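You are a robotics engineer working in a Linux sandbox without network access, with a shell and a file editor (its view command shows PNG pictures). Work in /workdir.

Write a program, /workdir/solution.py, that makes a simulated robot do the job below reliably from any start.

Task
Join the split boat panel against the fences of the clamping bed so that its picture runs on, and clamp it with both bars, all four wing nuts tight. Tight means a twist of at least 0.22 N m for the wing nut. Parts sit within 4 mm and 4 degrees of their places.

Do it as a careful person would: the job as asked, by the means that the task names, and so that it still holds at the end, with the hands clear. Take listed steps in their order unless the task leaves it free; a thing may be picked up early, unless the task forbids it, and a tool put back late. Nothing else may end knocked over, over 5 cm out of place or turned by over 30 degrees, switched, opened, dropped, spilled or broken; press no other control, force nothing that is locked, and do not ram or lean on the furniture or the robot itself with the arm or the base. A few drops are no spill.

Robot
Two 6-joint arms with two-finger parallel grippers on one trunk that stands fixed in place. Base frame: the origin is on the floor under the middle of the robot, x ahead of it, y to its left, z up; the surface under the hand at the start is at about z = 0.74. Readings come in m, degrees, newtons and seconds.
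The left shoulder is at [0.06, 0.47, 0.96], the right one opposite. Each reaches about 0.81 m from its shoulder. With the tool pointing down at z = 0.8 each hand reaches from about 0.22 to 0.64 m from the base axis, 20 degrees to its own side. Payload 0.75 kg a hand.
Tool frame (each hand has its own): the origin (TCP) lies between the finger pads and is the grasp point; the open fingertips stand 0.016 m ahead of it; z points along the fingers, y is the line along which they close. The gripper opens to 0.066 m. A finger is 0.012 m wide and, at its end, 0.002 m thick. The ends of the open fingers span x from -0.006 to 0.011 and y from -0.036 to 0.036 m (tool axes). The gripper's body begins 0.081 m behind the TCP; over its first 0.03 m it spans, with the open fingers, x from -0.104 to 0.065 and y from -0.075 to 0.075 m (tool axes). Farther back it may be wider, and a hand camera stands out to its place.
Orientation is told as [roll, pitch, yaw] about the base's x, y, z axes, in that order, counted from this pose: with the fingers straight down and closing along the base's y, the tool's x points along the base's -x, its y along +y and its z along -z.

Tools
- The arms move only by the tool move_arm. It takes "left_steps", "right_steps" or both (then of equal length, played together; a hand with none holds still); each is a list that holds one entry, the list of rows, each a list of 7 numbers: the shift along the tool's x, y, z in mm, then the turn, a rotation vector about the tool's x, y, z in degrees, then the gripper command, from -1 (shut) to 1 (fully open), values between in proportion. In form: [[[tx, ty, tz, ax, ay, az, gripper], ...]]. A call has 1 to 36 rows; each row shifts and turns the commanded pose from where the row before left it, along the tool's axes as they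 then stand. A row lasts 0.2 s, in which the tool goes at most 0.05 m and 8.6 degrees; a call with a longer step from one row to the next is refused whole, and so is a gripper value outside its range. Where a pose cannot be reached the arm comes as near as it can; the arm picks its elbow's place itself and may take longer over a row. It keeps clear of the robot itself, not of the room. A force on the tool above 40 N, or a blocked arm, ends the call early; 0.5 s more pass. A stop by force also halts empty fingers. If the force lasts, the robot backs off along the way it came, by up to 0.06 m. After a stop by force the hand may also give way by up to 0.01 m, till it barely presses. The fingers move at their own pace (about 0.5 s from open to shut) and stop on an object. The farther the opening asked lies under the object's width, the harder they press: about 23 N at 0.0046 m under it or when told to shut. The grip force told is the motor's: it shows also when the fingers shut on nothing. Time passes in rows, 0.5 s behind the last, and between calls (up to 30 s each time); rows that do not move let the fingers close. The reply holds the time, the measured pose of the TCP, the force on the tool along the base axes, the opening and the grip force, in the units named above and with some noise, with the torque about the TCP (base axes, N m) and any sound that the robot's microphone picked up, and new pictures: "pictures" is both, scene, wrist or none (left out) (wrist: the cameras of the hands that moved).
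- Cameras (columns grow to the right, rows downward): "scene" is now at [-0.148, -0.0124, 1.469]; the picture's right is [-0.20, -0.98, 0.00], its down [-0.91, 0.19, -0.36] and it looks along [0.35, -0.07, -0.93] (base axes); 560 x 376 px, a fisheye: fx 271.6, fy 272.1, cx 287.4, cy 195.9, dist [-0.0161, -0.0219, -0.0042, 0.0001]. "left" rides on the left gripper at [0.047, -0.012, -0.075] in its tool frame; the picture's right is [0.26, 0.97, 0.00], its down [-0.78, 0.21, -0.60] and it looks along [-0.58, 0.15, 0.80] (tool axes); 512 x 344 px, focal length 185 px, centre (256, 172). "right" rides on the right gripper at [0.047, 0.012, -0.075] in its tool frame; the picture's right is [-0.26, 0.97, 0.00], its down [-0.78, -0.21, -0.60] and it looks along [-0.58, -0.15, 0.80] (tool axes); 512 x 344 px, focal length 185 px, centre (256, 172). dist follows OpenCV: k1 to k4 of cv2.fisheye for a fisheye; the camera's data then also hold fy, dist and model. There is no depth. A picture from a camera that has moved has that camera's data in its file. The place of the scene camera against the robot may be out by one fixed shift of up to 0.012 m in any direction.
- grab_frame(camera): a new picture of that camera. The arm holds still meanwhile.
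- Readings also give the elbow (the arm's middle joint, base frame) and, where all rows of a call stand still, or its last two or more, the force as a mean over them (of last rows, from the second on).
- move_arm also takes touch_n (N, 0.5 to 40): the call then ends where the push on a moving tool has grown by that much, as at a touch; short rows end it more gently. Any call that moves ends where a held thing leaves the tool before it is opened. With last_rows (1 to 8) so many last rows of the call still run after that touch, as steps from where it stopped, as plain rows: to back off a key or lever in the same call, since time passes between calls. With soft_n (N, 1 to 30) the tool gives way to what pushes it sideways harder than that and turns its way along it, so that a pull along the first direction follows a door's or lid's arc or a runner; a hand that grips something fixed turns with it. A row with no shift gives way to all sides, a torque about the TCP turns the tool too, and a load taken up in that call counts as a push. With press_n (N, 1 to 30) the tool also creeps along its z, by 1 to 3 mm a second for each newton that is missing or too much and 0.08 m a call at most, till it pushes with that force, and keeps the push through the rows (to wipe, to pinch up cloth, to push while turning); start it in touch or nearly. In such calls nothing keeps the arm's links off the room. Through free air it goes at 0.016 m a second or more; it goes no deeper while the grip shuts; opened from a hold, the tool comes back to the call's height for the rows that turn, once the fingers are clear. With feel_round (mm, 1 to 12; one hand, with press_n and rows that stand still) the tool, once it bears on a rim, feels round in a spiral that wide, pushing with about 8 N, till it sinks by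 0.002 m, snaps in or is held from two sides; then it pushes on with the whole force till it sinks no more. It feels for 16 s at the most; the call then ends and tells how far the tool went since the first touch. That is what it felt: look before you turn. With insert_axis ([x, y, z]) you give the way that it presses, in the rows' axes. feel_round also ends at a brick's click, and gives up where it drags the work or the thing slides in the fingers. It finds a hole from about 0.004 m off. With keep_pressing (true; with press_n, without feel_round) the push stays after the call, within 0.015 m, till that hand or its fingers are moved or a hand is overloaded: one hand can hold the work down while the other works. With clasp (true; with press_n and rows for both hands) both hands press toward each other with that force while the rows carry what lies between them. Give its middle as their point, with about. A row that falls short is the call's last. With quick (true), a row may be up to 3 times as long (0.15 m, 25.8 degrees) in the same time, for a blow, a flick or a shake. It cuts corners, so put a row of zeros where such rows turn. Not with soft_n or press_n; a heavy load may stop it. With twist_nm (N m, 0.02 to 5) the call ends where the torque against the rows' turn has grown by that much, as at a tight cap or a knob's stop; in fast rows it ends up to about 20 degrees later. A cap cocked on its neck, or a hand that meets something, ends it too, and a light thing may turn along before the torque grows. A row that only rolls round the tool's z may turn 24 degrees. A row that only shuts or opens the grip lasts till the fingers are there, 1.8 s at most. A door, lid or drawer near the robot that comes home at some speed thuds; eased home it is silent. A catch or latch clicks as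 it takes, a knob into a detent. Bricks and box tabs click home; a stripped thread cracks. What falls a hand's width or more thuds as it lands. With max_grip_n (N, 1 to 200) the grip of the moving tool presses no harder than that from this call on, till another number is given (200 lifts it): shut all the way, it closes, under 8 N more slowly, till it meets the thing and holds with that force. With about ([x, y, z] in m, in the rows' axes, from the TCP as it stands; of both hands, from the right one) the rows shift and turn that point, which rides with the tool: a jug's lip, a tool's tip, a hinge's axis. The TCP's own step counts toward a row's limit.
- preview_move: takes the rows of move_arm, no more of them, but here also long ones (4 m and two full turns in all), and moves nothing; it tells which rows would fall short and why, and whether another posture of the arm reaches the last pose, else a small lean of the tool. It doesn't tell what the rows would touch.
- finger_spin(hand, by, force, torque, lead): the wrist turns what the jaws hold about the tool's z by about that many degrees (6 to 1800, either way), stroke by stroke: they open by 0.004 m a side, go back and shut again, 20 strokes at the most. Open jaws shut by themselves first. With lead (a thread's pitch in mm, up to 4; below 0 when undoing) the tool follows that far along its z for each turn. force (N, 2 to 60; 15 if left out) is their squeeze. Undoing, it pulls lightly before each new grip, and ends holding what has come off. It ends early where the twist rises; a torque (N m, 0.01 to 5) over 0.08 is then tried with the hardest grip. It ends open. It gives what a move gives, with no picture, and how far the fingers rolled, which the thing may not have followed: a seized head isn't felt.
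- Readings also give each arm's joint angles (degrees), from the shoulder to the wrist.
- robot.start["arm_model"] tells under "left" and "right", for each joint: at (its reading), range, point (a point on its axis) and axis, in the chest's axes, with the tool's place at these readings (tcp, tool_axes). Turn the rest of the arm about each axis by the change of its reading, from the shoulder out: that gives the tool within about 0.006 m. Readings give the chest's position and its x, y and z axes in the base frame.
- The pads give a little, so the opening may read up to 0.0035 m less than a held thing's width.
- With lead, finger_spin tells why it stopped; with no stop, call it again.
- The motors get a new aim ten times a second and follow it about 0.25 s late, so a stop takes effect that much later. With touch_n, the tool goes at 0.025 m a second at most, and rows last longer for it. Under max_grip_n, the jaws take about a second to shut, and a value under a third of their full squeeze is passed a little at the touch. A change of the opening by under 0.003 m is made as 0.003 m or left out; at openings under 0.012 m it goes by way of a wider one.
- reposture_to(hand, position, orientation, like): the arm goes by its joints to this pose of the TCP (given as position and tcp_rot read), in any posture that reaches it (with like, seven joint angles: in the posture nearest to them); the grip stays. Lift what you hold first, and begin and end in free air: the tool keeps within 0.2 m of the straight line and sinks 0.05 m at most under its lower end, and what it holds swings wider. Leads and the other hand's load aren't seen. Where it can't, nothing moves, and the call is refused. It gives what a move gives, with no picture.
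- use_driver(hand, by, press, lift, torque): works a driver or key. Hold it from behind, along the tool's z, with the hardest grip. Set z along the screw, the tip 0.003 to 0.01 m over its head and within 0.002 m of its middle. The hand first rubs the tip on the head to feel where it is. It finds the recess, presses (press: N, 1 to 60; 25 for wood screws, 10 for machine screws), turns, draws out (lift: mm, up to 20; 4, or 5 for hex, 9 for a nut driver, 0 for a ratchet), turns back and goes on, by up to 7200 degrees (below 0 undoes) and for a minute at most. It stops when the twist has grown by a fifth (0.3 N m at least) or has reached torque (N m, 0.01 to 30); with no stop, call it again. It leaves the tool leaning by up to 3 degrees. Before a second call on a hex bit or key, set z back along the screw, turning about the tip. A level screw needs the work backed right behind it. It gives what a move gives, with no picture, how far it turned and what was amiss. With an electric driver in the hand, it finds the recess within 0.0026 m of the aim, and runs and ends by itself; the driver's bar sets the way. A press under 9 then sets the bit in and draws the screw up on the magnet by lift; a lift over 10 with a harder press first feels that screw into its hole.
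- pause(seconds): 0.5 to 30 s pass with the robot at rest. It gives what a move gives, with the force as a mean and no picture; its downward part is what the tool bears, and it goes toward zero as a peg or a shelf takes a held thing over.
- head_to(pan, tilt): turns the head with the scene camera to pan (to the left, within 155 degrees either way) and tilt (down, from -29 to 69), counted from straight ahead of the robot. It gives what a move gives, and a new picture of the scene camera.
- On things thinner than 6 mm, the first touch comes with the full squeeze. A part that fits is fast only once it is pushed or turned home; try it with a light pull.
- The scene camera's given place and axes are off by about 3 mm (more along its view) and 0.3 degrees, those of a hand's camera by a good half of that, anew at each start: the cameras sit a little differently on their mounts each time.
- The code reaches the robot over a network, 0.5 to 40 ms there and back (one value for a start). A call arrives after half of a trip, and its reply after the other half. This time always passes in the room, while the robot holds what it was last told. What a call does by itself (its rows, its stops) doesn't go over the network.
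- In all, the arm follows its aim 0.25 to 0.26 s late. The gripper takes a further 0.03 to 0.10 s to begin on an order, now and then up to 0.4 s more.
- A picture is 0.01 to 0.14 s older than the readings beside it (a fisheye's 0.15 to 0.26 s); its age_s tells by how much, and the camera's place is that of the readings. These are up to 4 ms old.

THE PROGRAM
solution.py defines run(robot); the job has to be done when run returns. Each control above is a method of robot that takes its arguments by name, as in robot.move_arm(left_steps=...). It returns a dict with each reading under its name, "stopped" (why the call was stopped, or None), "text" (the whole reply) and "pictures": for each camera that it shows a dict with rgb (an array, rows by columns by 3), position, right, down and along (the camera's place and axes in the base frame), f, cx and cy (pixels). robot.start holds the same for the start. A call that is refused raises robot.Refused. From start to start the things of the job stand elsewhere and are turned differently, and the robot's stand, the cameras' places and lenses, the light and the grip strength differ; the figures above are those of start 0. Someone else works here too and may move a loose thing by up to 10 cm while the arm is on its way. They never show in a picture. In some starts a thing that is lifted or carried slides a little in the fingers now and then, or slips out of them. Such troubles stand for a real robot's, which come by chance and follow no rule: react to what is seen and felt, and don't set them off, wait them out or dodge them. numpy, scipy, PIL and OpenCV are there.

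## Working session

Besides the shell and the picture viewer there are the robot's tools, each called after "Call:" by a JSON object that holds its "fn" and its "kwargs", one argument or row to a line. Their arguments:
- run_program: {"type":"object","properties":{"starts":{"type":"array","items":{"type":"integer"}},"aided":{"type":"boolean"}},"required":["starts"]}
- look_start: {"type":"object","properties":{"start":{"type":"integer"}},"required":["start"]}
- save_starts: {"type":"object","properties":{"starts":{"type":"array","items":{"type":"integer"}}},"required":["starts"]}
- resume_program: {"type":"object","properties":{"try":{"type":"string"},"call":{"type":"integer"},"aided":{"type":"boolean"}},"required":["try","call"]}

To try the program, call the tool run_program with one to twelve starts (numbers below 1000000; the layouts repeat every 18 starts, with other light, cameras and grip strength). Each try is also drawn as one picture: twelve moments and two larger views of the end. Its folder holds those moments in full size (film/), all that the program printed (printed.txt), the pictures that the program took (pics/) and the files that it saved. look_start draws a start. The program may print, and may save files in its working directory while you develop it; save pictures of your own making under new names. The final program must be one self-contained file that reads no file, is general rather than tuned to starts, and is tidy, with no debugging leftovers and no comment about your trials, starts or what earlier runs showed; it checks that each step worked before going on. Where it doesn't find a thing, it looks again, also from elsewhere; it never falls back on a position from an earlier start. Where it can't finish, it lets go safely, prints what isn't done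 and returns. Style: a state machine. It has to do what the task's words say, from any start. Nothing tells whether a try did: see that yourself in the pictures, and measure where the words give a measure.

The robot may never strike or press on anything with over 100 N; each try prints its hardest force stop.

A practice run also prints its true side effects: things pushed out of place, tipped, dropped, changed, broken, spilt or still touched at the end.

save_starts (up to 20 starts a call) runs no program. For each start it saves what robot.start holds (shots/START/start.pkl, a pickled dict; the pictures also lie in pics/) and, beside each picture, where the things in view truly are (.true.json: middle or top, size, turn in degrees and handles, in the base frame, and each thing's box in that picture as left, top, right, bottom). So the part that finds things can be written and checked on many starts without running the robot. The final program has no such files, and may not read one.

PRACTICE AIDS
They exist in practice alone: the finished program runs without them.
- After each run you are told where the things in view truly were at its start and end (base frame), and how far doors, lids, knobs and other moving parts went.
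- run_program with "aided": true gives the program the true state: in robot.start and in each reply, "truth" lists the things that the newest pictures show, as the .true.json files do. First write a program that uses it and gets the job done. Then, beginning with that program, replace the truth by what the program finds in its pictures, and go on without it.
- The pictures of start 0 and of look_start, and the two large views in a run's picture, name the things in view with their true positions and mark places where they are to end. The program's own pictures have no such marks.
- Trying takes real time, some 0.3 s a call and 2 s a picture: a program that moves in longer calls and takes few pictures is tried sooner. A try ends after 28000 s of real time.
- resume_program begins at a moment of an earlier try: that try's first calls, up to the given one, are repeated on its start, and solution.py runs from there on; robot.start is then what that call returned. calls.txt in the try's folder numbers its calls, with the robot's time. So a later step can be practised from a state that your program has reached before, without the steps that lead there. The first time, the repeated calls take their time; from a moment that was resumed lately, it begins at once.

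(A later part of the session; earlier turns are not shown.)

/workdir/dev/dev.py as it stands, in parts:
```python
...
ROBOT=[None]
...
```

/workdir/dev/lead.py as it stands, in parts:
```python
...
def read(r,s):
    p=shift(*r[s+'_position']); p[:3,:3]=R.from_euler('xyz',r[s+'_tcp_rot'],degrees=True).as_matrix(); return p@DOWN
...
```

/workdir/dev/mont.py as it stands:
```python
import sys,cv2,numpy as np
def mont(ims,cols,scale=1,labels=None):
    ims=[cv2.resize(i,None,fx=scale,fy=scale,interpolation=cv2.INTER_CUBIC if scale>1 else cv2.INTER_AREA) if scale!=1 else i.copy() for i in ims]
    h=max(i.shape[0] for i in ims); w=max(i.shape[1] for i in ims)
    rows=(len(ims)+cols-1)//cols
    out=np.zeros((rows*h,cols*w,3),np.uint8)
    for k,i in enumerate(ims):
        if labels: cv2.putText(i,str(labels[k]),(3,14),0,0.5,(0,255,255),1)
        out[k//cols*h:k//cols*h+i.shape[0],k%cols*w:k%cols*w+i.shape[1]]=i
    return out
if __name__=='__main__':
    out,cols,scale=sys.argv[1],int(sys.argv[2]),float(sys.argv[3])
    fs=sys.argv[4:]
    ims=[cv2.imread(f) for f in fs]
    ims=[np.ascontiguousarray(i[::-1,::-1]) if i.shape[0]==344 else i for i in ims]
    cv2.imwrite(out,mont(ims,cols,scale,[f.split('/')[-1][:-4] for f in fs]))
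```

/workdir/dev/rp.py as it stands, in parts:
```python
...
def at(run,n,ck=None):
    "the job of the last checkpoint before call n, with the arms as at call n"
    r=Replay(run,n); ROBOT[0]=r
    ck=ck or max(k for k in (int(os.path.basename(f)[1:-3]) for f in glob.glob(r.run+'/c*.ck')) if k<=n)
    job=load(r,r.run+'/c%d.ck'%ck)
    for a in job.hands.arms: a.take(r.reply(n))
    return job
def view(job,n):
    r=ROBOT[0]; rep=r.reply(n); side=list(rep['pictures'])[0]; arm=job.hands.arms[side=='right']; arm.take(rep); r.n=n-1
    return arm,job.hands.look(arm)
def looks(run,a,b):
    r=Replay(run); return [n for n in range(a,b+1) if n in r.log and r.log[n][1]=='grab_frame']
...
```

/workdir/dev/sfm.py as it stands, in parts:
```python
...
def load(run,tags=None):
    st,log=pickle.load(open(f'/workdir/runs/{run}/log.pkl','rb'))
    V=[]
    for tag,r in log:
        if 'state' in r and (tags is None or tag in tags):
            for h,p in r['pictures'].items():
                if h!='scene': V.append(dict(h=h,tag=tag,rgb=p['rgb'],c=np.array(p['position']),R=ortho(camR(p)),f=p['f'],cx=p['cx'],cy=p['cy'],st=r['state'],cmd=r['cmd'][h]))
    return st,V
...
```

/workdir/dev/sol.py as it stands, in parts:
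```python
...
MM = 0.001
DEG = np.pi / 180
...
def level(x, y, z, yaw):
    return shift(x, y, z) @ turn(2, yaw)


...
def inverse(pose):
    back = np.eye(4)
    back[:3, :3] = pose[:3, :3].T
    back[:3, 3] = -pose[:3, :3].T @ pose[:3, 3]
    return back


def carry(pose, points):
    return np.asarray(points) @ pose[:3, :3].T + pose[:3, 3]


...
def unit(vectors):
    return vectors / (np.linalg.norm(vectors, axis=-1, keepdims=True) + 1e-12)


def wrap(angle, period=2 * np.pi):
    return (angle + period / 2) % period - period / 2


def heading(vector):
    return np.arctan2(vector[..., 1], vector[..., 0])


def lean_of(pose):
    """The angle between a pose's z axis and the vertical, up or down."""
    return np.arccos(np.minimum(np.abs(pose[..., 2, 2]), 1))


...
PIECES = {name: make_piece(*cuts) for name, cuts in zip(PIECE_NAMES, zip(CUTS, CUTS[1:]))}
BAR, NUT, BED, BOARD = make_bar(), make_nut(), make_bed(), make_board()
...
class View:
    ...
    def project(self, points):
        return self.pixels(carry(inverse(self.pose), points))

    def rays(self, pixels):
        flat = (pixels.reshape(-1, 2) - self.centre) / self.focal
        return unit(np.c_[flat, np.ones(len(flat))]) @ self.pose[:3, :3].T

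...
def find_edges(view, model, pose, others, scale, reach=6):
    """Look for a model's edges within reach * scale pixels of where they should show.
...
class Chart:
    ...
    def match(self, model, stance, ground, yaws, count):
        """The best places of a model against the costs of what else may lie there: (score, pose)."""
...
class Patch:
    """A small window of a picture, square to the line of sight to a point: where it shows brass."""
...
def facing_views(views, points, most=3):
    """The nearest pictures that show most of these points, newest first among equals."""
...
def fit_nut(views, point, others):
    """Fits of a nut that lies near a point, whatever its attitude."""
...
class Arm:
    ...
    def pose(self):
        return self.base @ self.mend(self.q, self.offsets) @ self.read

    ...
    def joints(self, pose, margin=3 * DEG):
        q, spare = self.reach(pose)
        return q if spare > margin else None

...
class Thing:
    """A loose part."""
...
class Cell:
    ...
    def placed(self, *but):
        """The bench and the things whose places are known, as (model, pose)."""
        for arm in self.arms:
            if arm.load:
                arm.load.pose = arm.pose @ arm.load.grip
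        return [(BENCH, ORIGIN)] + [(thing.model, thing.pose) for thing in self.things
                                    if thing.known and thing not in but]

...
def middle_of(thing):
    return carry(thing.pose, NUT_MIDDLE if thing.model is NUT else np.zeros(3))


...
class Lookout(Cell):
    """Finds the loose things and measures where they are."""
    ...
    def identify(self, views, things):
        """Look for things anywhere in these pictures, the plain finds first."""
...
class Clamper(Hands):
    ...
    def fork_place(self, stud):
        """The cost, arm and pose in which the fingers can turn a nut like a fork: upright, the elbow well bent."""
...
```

View /workdir/v/a.png

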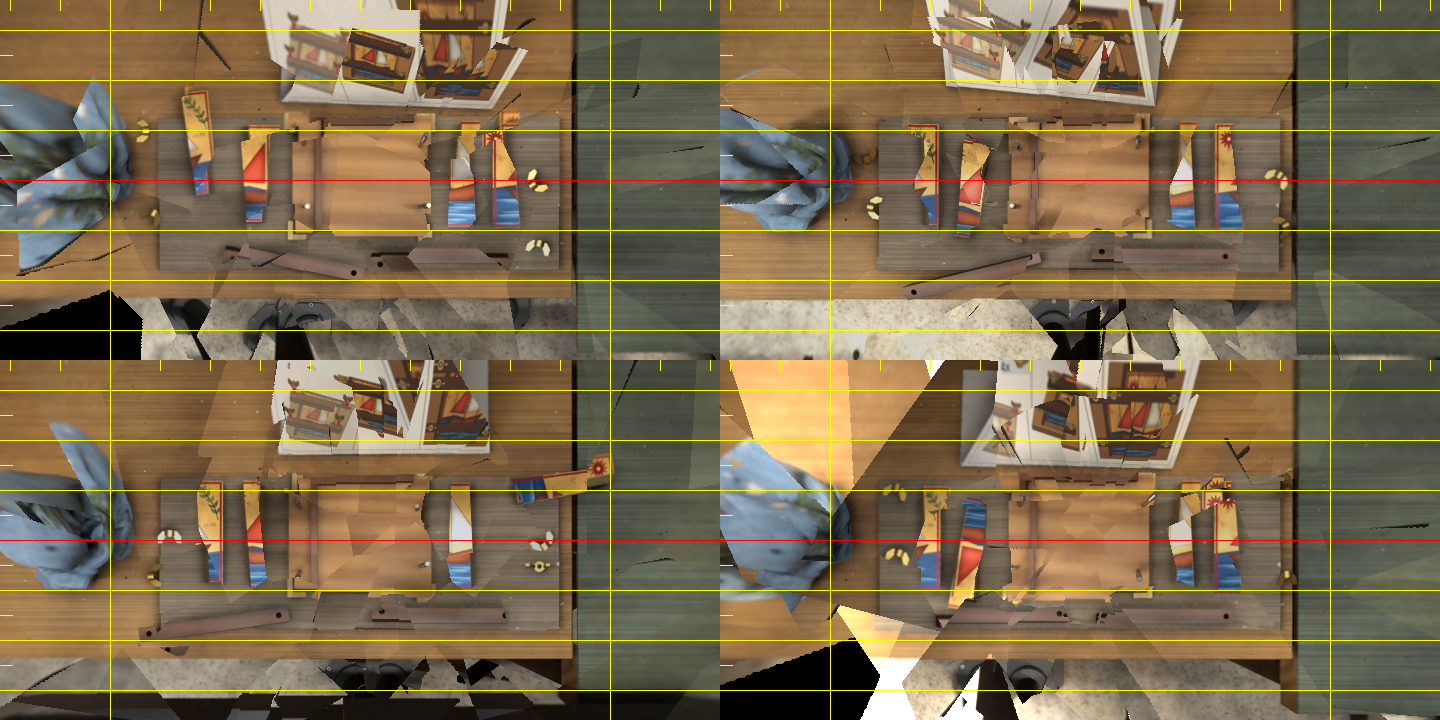

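```bash
cd /workdir/dev; cat > /tmp/a.py <<'E'
from rp import *
import re
rows=[]
for d in sorted(glob.glob('/workdir/runs/04[0-8]_*')):
    if not os.path.exists(d+'/out.txt') or not os.path.exists(d+'/log.pkl'): continue
    try: log={x[0]:x for x in pickle.load(open(d+'/log.pkl','rb'))[1]}
    except Exception as e: continue
    cur=None
    for l in open(d+'/out.txt'):
        m=re.match(r' *(\d+) +\d+ +wings \(([-\d.]+),([-\d.]+).*lean (\d+) (\w+)',l)
        if m:
            cur=dict(run=d[-12:],n=int(m[1]),stud=(np.sign(float(m[2]))*55,np.sign(float(m[3]))*115),lean=int(m[4]),side=m[5],p=[],el=[]); rows.append(cur)
        m=re.match(r' *(\d+) +\d+ +roll (-?2\d\d) .*\[(.*)\]',l)
        if m and cur: cur['p'].append(np.array(m[3].split(),float)); cur['el'].append(log[int(m[1])][3][cur['side']+'_joint angles'][3])
rows=[r for r in rows if len(r['p'])>5]
for r in rows:
    p=np.array(r['p']); r['e']=np.median(r['el']); r['xy']=np.linalg.norm(p[:,:2]-r['stud'],axis=1).max(); r['z']=np.abs(p[:,2]-70).max()
rows.sort(key=lambda r:r['e'])
for r in rows[:26]: print(r['run'],r['stud'],r['side'],'lean',r['lean'],'elbow %.0f xy %.1f z %.1f n %d'%(r['e'],r['xy'],r['z'],len(r['p'])))
for a,b in ((50,55),(55,60),(60,70),(70,120)):
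    s=[r for r in rows if a<=r['e']<b]; print(a,b,len(s),np.percentile([r['xy'] for r in s],[50,90,100]),np.percentile([r['z'] for r in s],[50,90,100]))
job=at('048_start99',894); h=job.hands
for dx,dy in ((0,0),(0,45),(10,45),(15,45),(15,55),(25,60)):
    c,a,t=h.fork_place((55-dx,115+dy)); print(dx,dy,'%.2f'%c,a.side,round(lean_of(t)/DEG),a.joints(t)[2]/DEG)
E
python3 - < /tmp/a.py 2>&1 | sed 's/np.float64//g' | tail -40
```

```text
/048_start99 ((55.0), (115.0)) left lean 15 elbow 26 xy 14.2 z 32.3 n 19
/048_start99 ((55.0), (115.0)) left lean 15 elbow 27 xy 17.4 z 48.5 n 16
/041_start89 ((55.0), (115.0)) right lean 5 elbow 29 xy 4.0 z 8.0 n 16
/041_start88 ((55.0), (115.0)) left lean 5 elbow 33 xy 3.5 z 7.0 n 16
/048_start99 ((55.0), (115.0)) left lean 19 elbow 33 xy 14.6 z 13.2 n 6
/041_start81 ((55.0), (115.0)) left lean 15 elbow 34 xy 5.1 z 11.0 n 17
/041_start88 ((55.0), (115.0)) left lean 4 elbow 34 xy 3.7 z 9.0 n 7
/041_start85 ((-55.0), (115.0)) right lean 4 elbow 34 xy 3.3 z 6.6 n 17
/041_start89 ((-55.0), (115.0)) right lean 4 elbow 34 xy 2.6 z 4.4 n 17
/041_start84 ((55.0), (115.0)) left lean 6 elbow 35 xy 2.8 z 6.6 n 6
/048_start99 ((55.0), (115.0)) left lean 19 elbow 36 xy 25.5 z 14.5 n 10
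/041_start84 ((55.0), (115.0)) left lean 7 elbow 36 xy 5.5 z 8.6 n 16
/041_start85 ((55.0), (115.0)) right lean 5 elbow 38 xy 3.6 z 5.9 n 17
/041_start80 ((55.0), (115.0)) left lean 4 elbow 38 xy 3.7 z 8.6 n 17
/041_start84 ((55.0), (115.0)) left lean 6 elbow 38 xy 37.4 z 8.8 n 12
/041_start87 ((55.0), (115.0)) right lean 4 elbow 38 xy 3.8 z 6.5 n 16
/041_start89 ((55.0), (115.0)) right lean 7 elbow 38 xy 5.0 z 7.9 n 6
/041_start86 ((55.0), (115.0)) left lean 5 elbow 39 xy 2.9 z 5.6 n 17
/041_start87 ((55.0), (115.0)) right lean 4 elbow 41 xy 3.0 z 6.0 n 6
/041_start82 ((55.0), (115.0)) left lean 3 elbow 41 xy 3.4 z 4.8 n 17
048_start105 ((55.0), (115.0)) right lean 3 elbow 42 xy 3.1 z 7.7 n 17
/048_start92 ((55.0), (-115.0)) right lean 4 elbow 44 xy 4.0 z 4.9 n 23
/041_start81 ((-55.0), (115.0)) left lean 0 elbow 45 xy 2.6 z 4.5 n 17
/041_start84 ((-55.0), (115.0)) left lean 0 elbow 45 xy 2.2 z 5.1 n 17
048_start103 ((55.0), (115.0)) right lean 2 elbow 46 xy 1.6 z 1.6 n 17
048_start107 ((55.0), (115.0)) right lean 3 elbow 46 xy 2.6 z 4.3 n 17
50 55 7 [2.95 3.18 3.32] [4.49 6.22 6.23]
55 60 1 [2.26 2.26 2.26] [3.59 3.59 3.59]
60 70 19 [2.54 3.22 3.78] [2.61 4.37 4.64]
70 120 50 [2.14 2.72 3.34] [1.31 2.71 3.96]
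0 0 6.65 left 16 37.63117524742269
0 45 2.43 left 8 39.220821066072986
10 45 1.69 left 8 44.45423203091059
15 45 1.43 left 6 41.97507907805414
15 55 0.94 left 6 46.473731099737336
25 60 0.40 left 4 48.55265226314361
```

```bash
cd /workdir/dev; cat > ncase.py <<'E'
# python3 ncase.py RUNGLOB : dumps the cases in which nuts were looked for to /workdir/cases
from rp import *
import re
os.makedirs('/workdir/cases',exist_ok=True)
for d in sorted(glob.glob('/workdir/runs/'+sys.argv[1])):
    run=os.path.basename(d); out=[]; prev=0; fails=0
    cks=sorted(int(os.path.basename(f)[1:-3]) for f in glob.glob(d+'/c*.ck'))
    if not cks: continue
    for l in open(d+'/out.txt'):
        m=re.match(r' *(\d+) +\d+ +(identify|track|TRACK|bench|register|grip|wings)(.*)',l)
        if not m: continue
        n=int(m[1])
        if m[2]=='identify' and 'win' in m[3] and n>=cks[0]:
            ns=looks(run,prev+1,n); first='sun' in m[3]
            fails+='?' in m[3]
            if ns and (fails<12):
                job=at(run,n); V=[view(job,k)[1] for k in ns]; T=ROBOT[0].truth
                if 'clamping bed' not in T:
                    for k in looks(run,1,n)[::-1]:
                        t=ROBOT[0].log[k][3].get('truth'); t=t['things'] if isinstance(t,dict) else t or []
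                        b=[x for x in t if x['name']=='clamping bed']
                        if b: T['clamping bed']=b; break
                bed=T['clamping bed'][0]; yaw=wrap(bed['yaw']*DEG,np.pi/2); B=inverse(level(*bed['centre'][:2],.752,yaw))
                true=[(carry(B,np.array(x['centre'])),x['yaw']-yaw/DEG,x.get('tilt',0)) for x in T.get('wing nut',[])]
                out.append(dict(run=run,n=n,first=first,views=V,things=[(t.name,t.pose,t.known) for t in job.hands.things],true=true,said=m[3][:50]))
        prev=n
    pickle.dump(out,open('/workdir/cases/%s.pkl'%run,'wb')); print(run,len(out),[len(c['views']) for c in out])
E
(python3 ncase.py '046*' & python3 ncase.py '048*'; wait) 2>&1 | cut -c1-150 | tail -22; du -sh ../cases; df -h /workdir | tail -1
```

```text
046_start102 15 [28, 2, 2, 2, 2, 2, 2, 3, 2, 3, 2, 2, 3, 2, 2]
046_start105 1 [28]
046_start93 12 [28, 2, 2, 3, 2, 2, 3, 2, 2, 2, 2, 2]
046_start94 11 [28, 2, 2, 2, 2, 2, 2, 2, 2, 2, 2]
046_start95 9 [28, 2, 2, 2, 2, 2, 2, 2, 2]
046_start96 14 [28, 2, 2, 2, 2, 2, 2, 2, 2, 2, 2, 2, 2, 2]
048_start100 10 [28, 2, 2, 2, 2, 2, 2, 2, 2, 2]
048_start101 9 [28, 2, 2, 2, 2, 2, 2, 2, 2]
048_start103 12 [28, 2, 2, 2, 2, 2, 2, 2, 2, 2, 2, 2]
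048_start104 8 [28, 2, 2, 2, 2, 2, 2, 2]
048_start105 15 [28, 2, 2, 2, 2, 2, 2, 2, 2, 2, 3, 2, 3, 2, 2]
048_start106 9 [28, 2, 2, 2, 2, 2, 2, 3, 2]
048_start107 15 [28, 2, 3, 2, 2, 2, 2, 2, 2, 2, 2, 3, 2, 2, 2]
048_start92 9 [28, 2, 2, 2, 2, 2, 2, 2, 2]
048_start96 19 [28, 2, 2, 2, 2, 2, 2, 2, 2, 2, 2, 3, 2, 3, 10, 3, 10, 3, 10]
048_start97 12 [28, 2, 2, 2, 2, 2, 2, 3, 2, 2, 2, 2]
048_start98 9 [28, 2, 2, 2, 2, 2, 2, 2, 2]
048_start99 12 [28, 2, 2, 2, 2, 2, 2, 2, 2, 2, 2, 2]
612M	../cases
/dev/vda        252G  3.9G   78G   5% /
```

```bash
cd /workdir; cat src/00_head.py src/10_solids.py
```

```text
"""Join the split boat panel on the clamping bed and clamp it with two bars and four wing nuts.

The program is a state machine (class Job).  Beneath it lie models of the things, a fit of those
models to camera pictures, and a layer that plans and plays moves of the two soft arms.
Poses are 4 x 4 matrices in the bed's frame, in metres; the drawings of the things are in mm.
"""
import functools
import itertools
from dataclasses import dataclass, field, replace

import cv2
import numpy as np
from scipy.optimize import least_squares, linprog
from scipy.spatial.transform import Rotation

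MM = 0.001
DEG = np.pi / 180
X, Y, Z = np.eye(3)
ORIGIN = np.eye(4)


# ------------------------------------------------------------------------------------ geometry

def shift(x=0.0, y=0.0, z=0.0):
    """The pose that shifts.  Like turn and level, it makes a table of poses from a table of numbers."""
    pose = np.zeros(np.broadcast(x, y, z).shape + (4, 4)) + ORIGIN
    pose[..., 0, 3], pose[..., 1, 3], pose[..., 2, 3] = x, y, z
    return pose


def turn(axis, angle):
    """The pose that turns about the x, y or z axis (0, 1, 2)."""
    i, j = (axis + 1) % 3, (axis + 2) % 3
    pose = np.zeros(np.shape(angle) + (4, 4)) + ORIGIN
    pose[..., i, i] = pose[..., j, j] = np.cos(angle)
    pose[..., j, i] = np.sin(angle)
    pose[..., i, j] = -pose[..., j, i]
    return pose


def level(x, y, z, yaw):
    return shift(x, y, z) @ turn(2, yaw)


def to_pose(six):
    """The pose of a shift and a rotation vector."""
    pose = shift(*six[:3])
    pose[:3, :3] = cv2.Rodrigues(np.array(six[3:], float))[0]
    return pose


def to_six(pose):
    return np.r_[pose[:3, 3], Rotation.from_matrix(pose[:3, :3]).as_rotvec()]


def inverse(pose):
    back = np.eye(4)
    back[:3, :3] = pose[:3, :3].T
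    back[:3, 3] = -pose[:3, :3].T @ pose[:3, 3]
    return back


def carry(pose, points):
    return np.asarray(points) @ pose[:3, :3].T + pose[:3, 3]


def frame(axes, origin):
    """The pose with the given (nearly orthogonal) axes and origin."""
    u, _, v = np.linalg.svd(np.array(axes, float).T)
    pose = shift(*origin)
    pose[:3, :3] = u @ v
    return pose


def apart(a, b):
    """Distance and angle between two poses."""
    cosine = (np.sum(a[:3, :3] * b[:3, :3]) - 1) / 2
    return np.linalg.norm(a[:3, 3] - b[:3, 3]), np.arccos(np.clip(cosine, -1, 1))


def blend(a, b, part):
    return a @ to_pose(to_six(inverse(a) @ b) * part)


def unit(vectors):
    return vectors / (np.linalg.norm(vectors, axis=-1, keepdims=True) + 1e-12)


def wrap(angle, period=2 * np.pi):
    return (angle + period / 2) % period - period / 2


def heading(vector):
    return np.arctan2(vector[..., 1], vector[..., 0])


def lean_of(pose):
    """The angle between a pose's z axis and the vertical, up or down."""
    return np.arccos(np.minimum(np.abs(pose[..., 2, 2]), 1))


def every(*choices):
    """All combinations of the choices, one row of numbers for each list."""
    return np.array(list(itertools.product(*choices)), float).T


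def box(x0, x1, y0, y1):
    return [(x0, y0), (x1, y0), (x1, y1), (x0, y1)]


def ring(x, y, radius, corners=16):
    angles = np.arange(corners) * 2 * np.pi / corners
    return np.c_[x + radius * np.cos(angles), y + radius * np.sin(angles)]


# -------------------------------------------------------------------------------------- solids

# These mix the three tones of a picture into the channels in which a thing's edges are looked for.
PLAIN_CUES = np.array([[1, 0, 0], [0, 1, 1.8], [0, 0, 1]], np.float32)
SHINY_CUES = np.diag(np.float32([0.5, 0, 1.3]))


def slab(outline, low, high, upper=None):
    """The corners of a body between two levels, from outlines in mm."""
    return [np.c_[shape, np.full(len(shape), z)] * MM
            for shape, z in ((outline, low), (outline if upper is None else upper, high))]


class Solid:
    """A convex body between two rings of corners.  `paint` may colour its two end faces."""

    def __init__(self, rings, top=(0, 0, 0), side=(0, 0, 0), smooth=False, paint=None):
        self.rings = lower, upper = np.array(rings)
        self.corners = np.r_[lower, upper]
        self.middle = self.corners.mean(0)
        self.radius = np.linalg.norm(self.corners - self.middle, axis=1).max()
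        lower_next, upper_next = np.roll(self.rings, -1, 1)
        normals = np.r_[np.cross(upper_next - lower, upper - lower_next),
                        [np.cross(upper, upper_next).sum(0), np.cross(lower_next, lower).sum(0)]]
        self.normals = unit(normals) * np.sign(normals[-2] @ (upper[0] - self.middle))
        self.offsets = (self.corners @ self.normals.T).max(0)
        self.top, self.side, self.paint = np.array(top, float), np.array(side, float), paint
        self.edges, count = [], len(lower)
        for i in range(count):
            j = (i + 1) % count
            self.edges += [(upper[i], upper[j], self.normals[[i, count]], False),
                           (lower[i], lower[j], self.normals[[i, count + 1]], False),
                           (lower[j], upper[j], self.normals[[i, j]], smooth)]

    def hit(self, origin, rays):
        """Distance along each ray (inf where it misses) and the face that it enters by."""
        slope = rays @ self.normals.T
        reach = (self.offsets - self.normals @ origin) / np.where(slope == 0, 1e-12, slope)
        entry = np.where(slope < 0, reach, 0)
        near = entry.max(1)
        met = (near > 0) & (near < np.where(slope < 0, np.inf, reach).min(1))
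        return np.where(met, near, np.inf), entry.argmax(1)

    def gap(self, points):
        """A lower bound of each point's distance from the solid; negative inside."""
        return (points @ self.normals.T - self.offsets).max(-1)

    def skin(self, spacing):
        """Points spread over the surface."""
        def between(a, b):
            return np.linspace(a, b, 2 + int(np.linalg.norm(b - a, axis=-1).max() / spacing))

        lower, upper = self.rings
        loops = [*between(lower, upper), *between(lower, lower.mean(0))[1:], *between(upper, upper.mean(0))[1:]]
        points = np.concatenate([between(a, b) for loop in loops for a, b in zip(loop, np.roll(loop, -1, 0))])
        points = np.r_[self.corners, points]
        return points[np.unique(np.round(points / (0.7 * spacing)), axis=0, return_index=True)[1]]


class Model:
    """A rigid thing: convex solids, and points along its edges and its painted lines.

    A shiny thing may show brighter or darker than what lies behind it.
    """

    def __init__(self, solids, lines=(), spacing=1.0, mesh=6.0, shiny=False):
        self.solids, self.mesh, self.shiny, self.cues = solids, mesh, shiny, SHINY_CUES if shiny else PLAIN_CUES
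        edges = [edge for solid in solids for edge in solid.edges]
        for line, z, normal in lines:
            corners = np.c_[line, np.full(len(line), z)] * MM
            edges += [(a, b, np.array([normal, normal]), False) for a, b in zip(corners, corners[1:])]
        counts = [max(1, round(np.linalg.norm(b - a) / (spacing * MM))) for a, b, _, _ in edges]
        parts = np.concatenate([(np.arange(n) + 0.5) / n for n in counts])[:, None]
        start, end, self.faces, self.smooth = (np.repeat(np.array(c), counts, 0) for c in zip(*edges))
        self.points = start + (end - start) * parts
        self.tangents = unit(end - start)
        self.steps = np.linalg.norm(end - start, axis=1) / np.repeat(counts, counts)
        self.ranks = np.arange(len(parts)) * 0.618034 % 1
        self.corners = np.concatenate([solid.corners for solid in solids])
        self.low, self.high = self.corners.min(0), self.corners.max(0)

    def skin(self):
        return np.concatenate([solid.skin(self.mesh * MM) for solid in self.solids])

    def gap(self, points):
        return np.min([solid.gap(points) for solid in self.solids], 0)


def clearance(points, placed, enough=30 * MM):
    """How near points come to a list of (model, pose); gaps over `enough` are not told apart."""
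    least = enough
    for model, pose in placed:
        local = carry(inverse(pose), points)
        local = local[((local > model.low - least) & (local < model.high + least)).all(1)]
        if len(local):
            least = min(least, model.gap(local).min())
    return least


def cast(placed, origin, rays):
    """Follow unit rays into a list of (model, pose): distance, colour and which one each meets."""
    depth = np.full(len(rays), np.inf)
    colour = np.tile(np.array(TABLE_WOOD, float), (len(rays), 1))
    which = np.full(len(rays), -1)
    for number, (model, pose) in enumerate(placed):
        start, local = carry(inverse(pose), origin), rays @ pose[:3, :3]
        for solid in model.solids:
            toward = solid.middle - start
            least = np.sum(toward ** 2) - solid.radius ** 2
            tried = np.flatnonzero(local @ toward > (np.sqrt(least) if least > 0 else -np.inf))
            if not len(tried):
                continue
            reach, face = solid.hit(start, local[tried])
            nearer = reach < depth[tried]
            met, reach, face = tried[nearer], reach[nearer], face[nearer]
            depth[met], which[met] = reach, number
            light = np.clip(solid.normals @ pose[2, :3], 0, 1)[face, None]
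            colour[met] = solid.side + (solid.top - solid.side) * light
            ends = face >= len(solid.normals) - 2
            if solid.paint and ends.any():
                spots = (start + local[met[ends]] * reach[ends, None]) / MM
                colour[met[ends]] = solid.paint(spots, colour[met[ends]])
    return depth, colour, which
```

```bash
cd /workdir/dev; cat > ntest.py <<'E'
# python3 ntest.py GLOB [first|close] : nut identification on the dumped cases
from dbg import *
import os
class L(Lookout):
    def __init__(s,things): s.things=things; s.arms=[]
MODELS={**{k:v[0] for k,v in PIECES.items()},'clamping bar':BAR,'wing nut':NUT}
def cases(pat):
    for f in sorted(glob.glob('/workdir/cases/%s.pkl'%pat)): yield from pickle.load(open(f,'rb'))
def setup(c):
    T=[Thing(n,MODELS[n],p,k) for n,p,k in c['things']]; nuts=[t for t in T if t.model is NUT]
    if c['first']:
        for t in nuts: t.pose=None
    else:
        v=c['views'][-1]; ray=v.rays(np.array([[256.,70]]))[0]
        un=[t for t in nuts if not t.known] if len(c['views'])>2 else []
        nuts=[min([t for t in un or nuts if t.pose is not None] or un,key=lambda t:0 if t.pose is None else np.linalg.norm(np.cross(middle_of(t)-v.pose[:3,3],ray)))]
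    for t in nuts: t.known=False
    return L(T),nuts
def err(t,c):
    p=carry(t.pose,[0,0,.012]); q,yaw,tilt=min(c['true'],key=lambda x:np.linalg.norm(x[0]-p))
    return np.linalg.norm(p-q)/MM,abs(wrap(heading(t.pose[:3,0])/DEG-yaw,180)),abs(np.arccos(np.clip(t.pose[2,2],-1,1))/DEG-tilt)
if __name__=='__main__':
    W=[]; _a=Lookout.accept
    def acc(s,t,fits,least):
        _a(s,t,fits,least); t.fit=min(fits,key=lambda f:np.linalg.norm(f.pose[:3,3]-t.pose[:3,3])) if fits and t.pose is not None else None
    Lookout.accept=acc
    ok=bad=miss=0; t0=time.process_time()
    for c in cases(sys.argv[1]):
        if len(sys.argv)>2 and c['first']!=(sys.argv[2]=='first'): continue
        l,nuts=setup(c); l.identify(c['views'],nuts)
        for t in nuts:
            e=err(t,c) if t.pose is not None else (99,0,0); f=getattr(t,'fit',None)
            good=e[0]<7 and e[1]<14 and e[2]<14
            if t.known and good: ok+=1; W.append((f.worth,f.share)); continue
            bad+=t.known; miss+=not t.known
            print(c['run'],c['n'],len(c['views']),'BAD ' if t.known else 'miss','%.0f %.0f %.0f'%e,f and 'w%.2f s%.2f'%(f.worth,f.share),t.pose is not None and (t.pose[:3,3]/MM).round())
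    print('ok',ok,'bad',bad,'miss',miss,'cpu %.0f'%(time.process_time()-t0),np.percentile(W,[0,5,25,50],axis=0).T)
E
python3 ntest.py '*' first > /tmp/o1 2>&1 & python3 ntest.py '*' close > /tmp/o2 2>&1; wait; cat /tmp/o1 /tmp/o2
```

```text
046_start102 65 28 miss 3 2 9 w1.00 s0.62 [104. 359.  12.]
046_start105 63 28 BAD  204 42 4 w1.55 s0.78 [  49. -215.   10.]
046_start93 63 28 BAD  196 86 0 w1.49 s0.77 [  71. -349.    9.]
046_start95 64 28 BAD  194 27 6 w1.19 s0.57 [ 103. -384.    9.]
048_start100 64 28 BAD  162 10 1 w1.30 s0.77 [ 117. -361.   11.]
048_start101 64 28 BAD  76 1 1 w1.46 s0.85 [  57. -345.   10.]
048_start103 64 28 BAD  181 68 27 w1.19 s0.60 [  97. -417.   -1.]
048_start105 63 28 BAD  204 42 4 w1.59 s0.80 [  49. -214.   10.]
048_start106 64 28 miss 5 1 4 w0.97 s0.64 [  39. -415.   -7.]
048_start107 64 28 BAD  143 26 1 w1.29 s0.80 [  90. -393.   10.]
048_start107 64 28 miss 3 2 5 w0.87 s0.64 [ 89. 407.  -2.]
048_start97 64 28 miss 8 31 17 w0.76 s0.42 [ 126. -387.    0.]
048_start98 63 28 BAD  189 28 5 w1.47 s0.81 [  71. -354.   10.]
048_start98 63 28 BAD  7 66 9 w1.04 s0.53 [-105. -302.    9.]
ok 58 bad 10 miss 4 cpu 56 [[1.2  1.24 1.39 1.56]
 [0.61 0.65 0.76 0.84]]
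046_start102 718 3 miss 309 24 99 None [104. 359.  12.]
046_start102 747 3 miss 309 24 99 None [104. 359.  12.]
046_start94 641 2 BAD  8 1 0 w1.57 s0.80 [ -93. -409.    3.]
046_start96 635 2 miss 49 35 14 w1.02 s0.44 [  16. -402.   11.]
048_start103 306 2 BAD  7 0 2 w1.57 s0.81 [104. 366.   8.]
048_start105 555 2 miss 11 19 11 w0.73 s0.37 [  2. 326.  22.]
048_start105 658 2 miss 11 10 3 w0.77 s0.31 [ -1. 329.  19.]
048_start107 342 3 miss 9 65 47 w0.92 s0.64 [180. 414.  -3.]
048_start96 344 2 BAD  7 0 0 w1.53 s0.74 [ 46. 418.  -1.]
048_start96 386 2 miss 4 3 10 w0.97 s0.48 [  2. 327.   4.]
048_start96 466 2 miss 40 83 5 w0.91 s0.73 [  19. -450.    0.]
048_start96 471 2 miss 9 30 72 w0.67 s0.38 [  24. -397.   14.]
048_start96 476 2 miss 15 22 36 w0.72 s0.32 [   2. -400.   12.]
048_start96 486 2 miss 12 30 164 w0.87 s0.67 [ -9. 327.  16.]
048_start96 493 3 miss 9 72 82 w0.70 s0.33 [-13. 314.   7.]
048_start96 514 10 miss 15 78 106 w0.80 s0.45 [-14. 309.  14.]
048_start96 521 3 miss 13 76 116 w0.77 s0.44 [-14. 313.  11.]
048_start96 542 10 miss 9 27 30 w0.98 s0.52 [  16. -412.   11.]
048_start96 549 3 miss 15 22 36 w0.61 s0.30 [   2. -400.   12.]
048_start96 571 10 miss 12 88 100 w0.84 s0.44 [-11. 310.  13.]
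ok 163 bad 3 miss 17 cpu 90 [[1.18 1.38 1.56 1.62]
 [0.56 0.75 0.83 0.88]]
```

```bash
cd /workdir/dev; python3 - <<'E'
import re
s=open('ncase.py').read()
s=s.replace("job=at(run,n); V=[view(job,k)[1] for k in ns]; T=ROBOT[0].truth","job=at(run,n); T=ROBOT[0].truth; V=[]; N=[]\n                for k in ns: V.append(view(job,k)[1]); N+=T.get('wing nut',[])").replace("for x in T.get('wing nut',[])]","for x in N]")
open('ncase.py','w').write(s)
E
(python3 ncase.py '046*' & python3 ncase.py '048*'; wait) >/dev/null 2>&1
cat > nshow.py <<'E'
# python3 nshow.py run:n ... : crops, brass masks and the fit
from ntest import *
rows=[]
for a in sys.argv[1:]:
    run,n,*pt=a.split(':'); c=[c for c in cases(run) if c['n']==int(n)][0]; l,nuts=setup(c); t=nuts[0]
    p=np.array(pt[0].split(','),float)*MM if pt else middle_of(t); row=[]
    others=l.placed(); fits=fit_nut(c['views'],p,others); fits.sort(key=lambda f:-f.worth); print(a,['w%.2f s%.2f e%.0f/%.0f/%.0f'%(f.worth,f.share,*err(f,c)) for f in fits[:3]])
    for v in (facing_views(c['views'],p+SCATTER)*2)[:3]:
        P=Patch(v,p,others); px=np.float32(v.project(p+(np.stack(np.meshgrid(*[np.linspace(-18.5,18.5,200)]*2,indexing='ij'),-1))@P.axes*P.CELL))
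        im=cv2.remap(v.rgb[...,::-1].copy(),px[...,0]-.5,px[...,1]-.5,cv2.INTER_CUBIC)
        m=cv2.resize(np.uint8(np.stack([~P.shown*160,P.brass*255,P.brass*255],-1)),(200,200),interpolation=cv2.INTER_NEAREST)
        if fits:
            e=find_edges(v,NUT,fits[0].pose,others,1,3); q=carry(fits[0].pose,e.points)-P.eye; s=unit(p-P.eye); q=q/(q@s)[:,None]*np.linalg.norm(p-P.eye)
            for u in q@P.axes.T/P.CELL/37*200+100: cv2.circle(m,(int(u[1]),int(u[0])),1,(0,0,255),-1)
        row+=[im,m]
    rows.append(np.hstack(row))
cv2.imwrite('/workdir/v/a.png',np.vstack(rows))
E
python3 nshow.py 048_start105:555 048_start105:658 048_start96:386 048_start96:466 048_start96:471 048_start107:64:89,407,-2 048_start97:64:126,-387,0
```

```text
048_start105:555 ['w1.48 s0.89 e3/0/1', 'w1.43 s0.85 e3/0/2', 'w1.30 s0.78 e5/0/2']
048_start105:658 ['w0.75 s0.31 e15/17/2', 'w0.70 s0.22 e11/12/26', 'w0.68 s0.36 e8/51/3']
048_start96:386 ['w1.06 s0.56 e11/9/18', 'w1.00 s0.49 e4/3/9', 'w0.98 s0.54 e8/4/6']
048_start96:466 ['w0.74 s0.33 e10/75/68', 'w0.67 s0.27 e8/67/77', 'w0.64 s0.28 e11/72/108']
048_start96:471 ['w0.67 s0.38 e9/30/73', 'w0.58 s0.33 e8/31/50', 'w0.58 s0.28 e8/24/85']
048_start107:64:89,407,-2 ['w1.02 s0.69 e2/0/1', 'w0.89 s0.66 e3/1/3', 'w0.87 s0.63 e2/1/5']
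048_start97:64:126,-387,0 ['w0.71 s0.38 e7/27/4', 'w0.68 s0.37 e9/33/18', 'w0.53 s0.33 e7/68/61']
```

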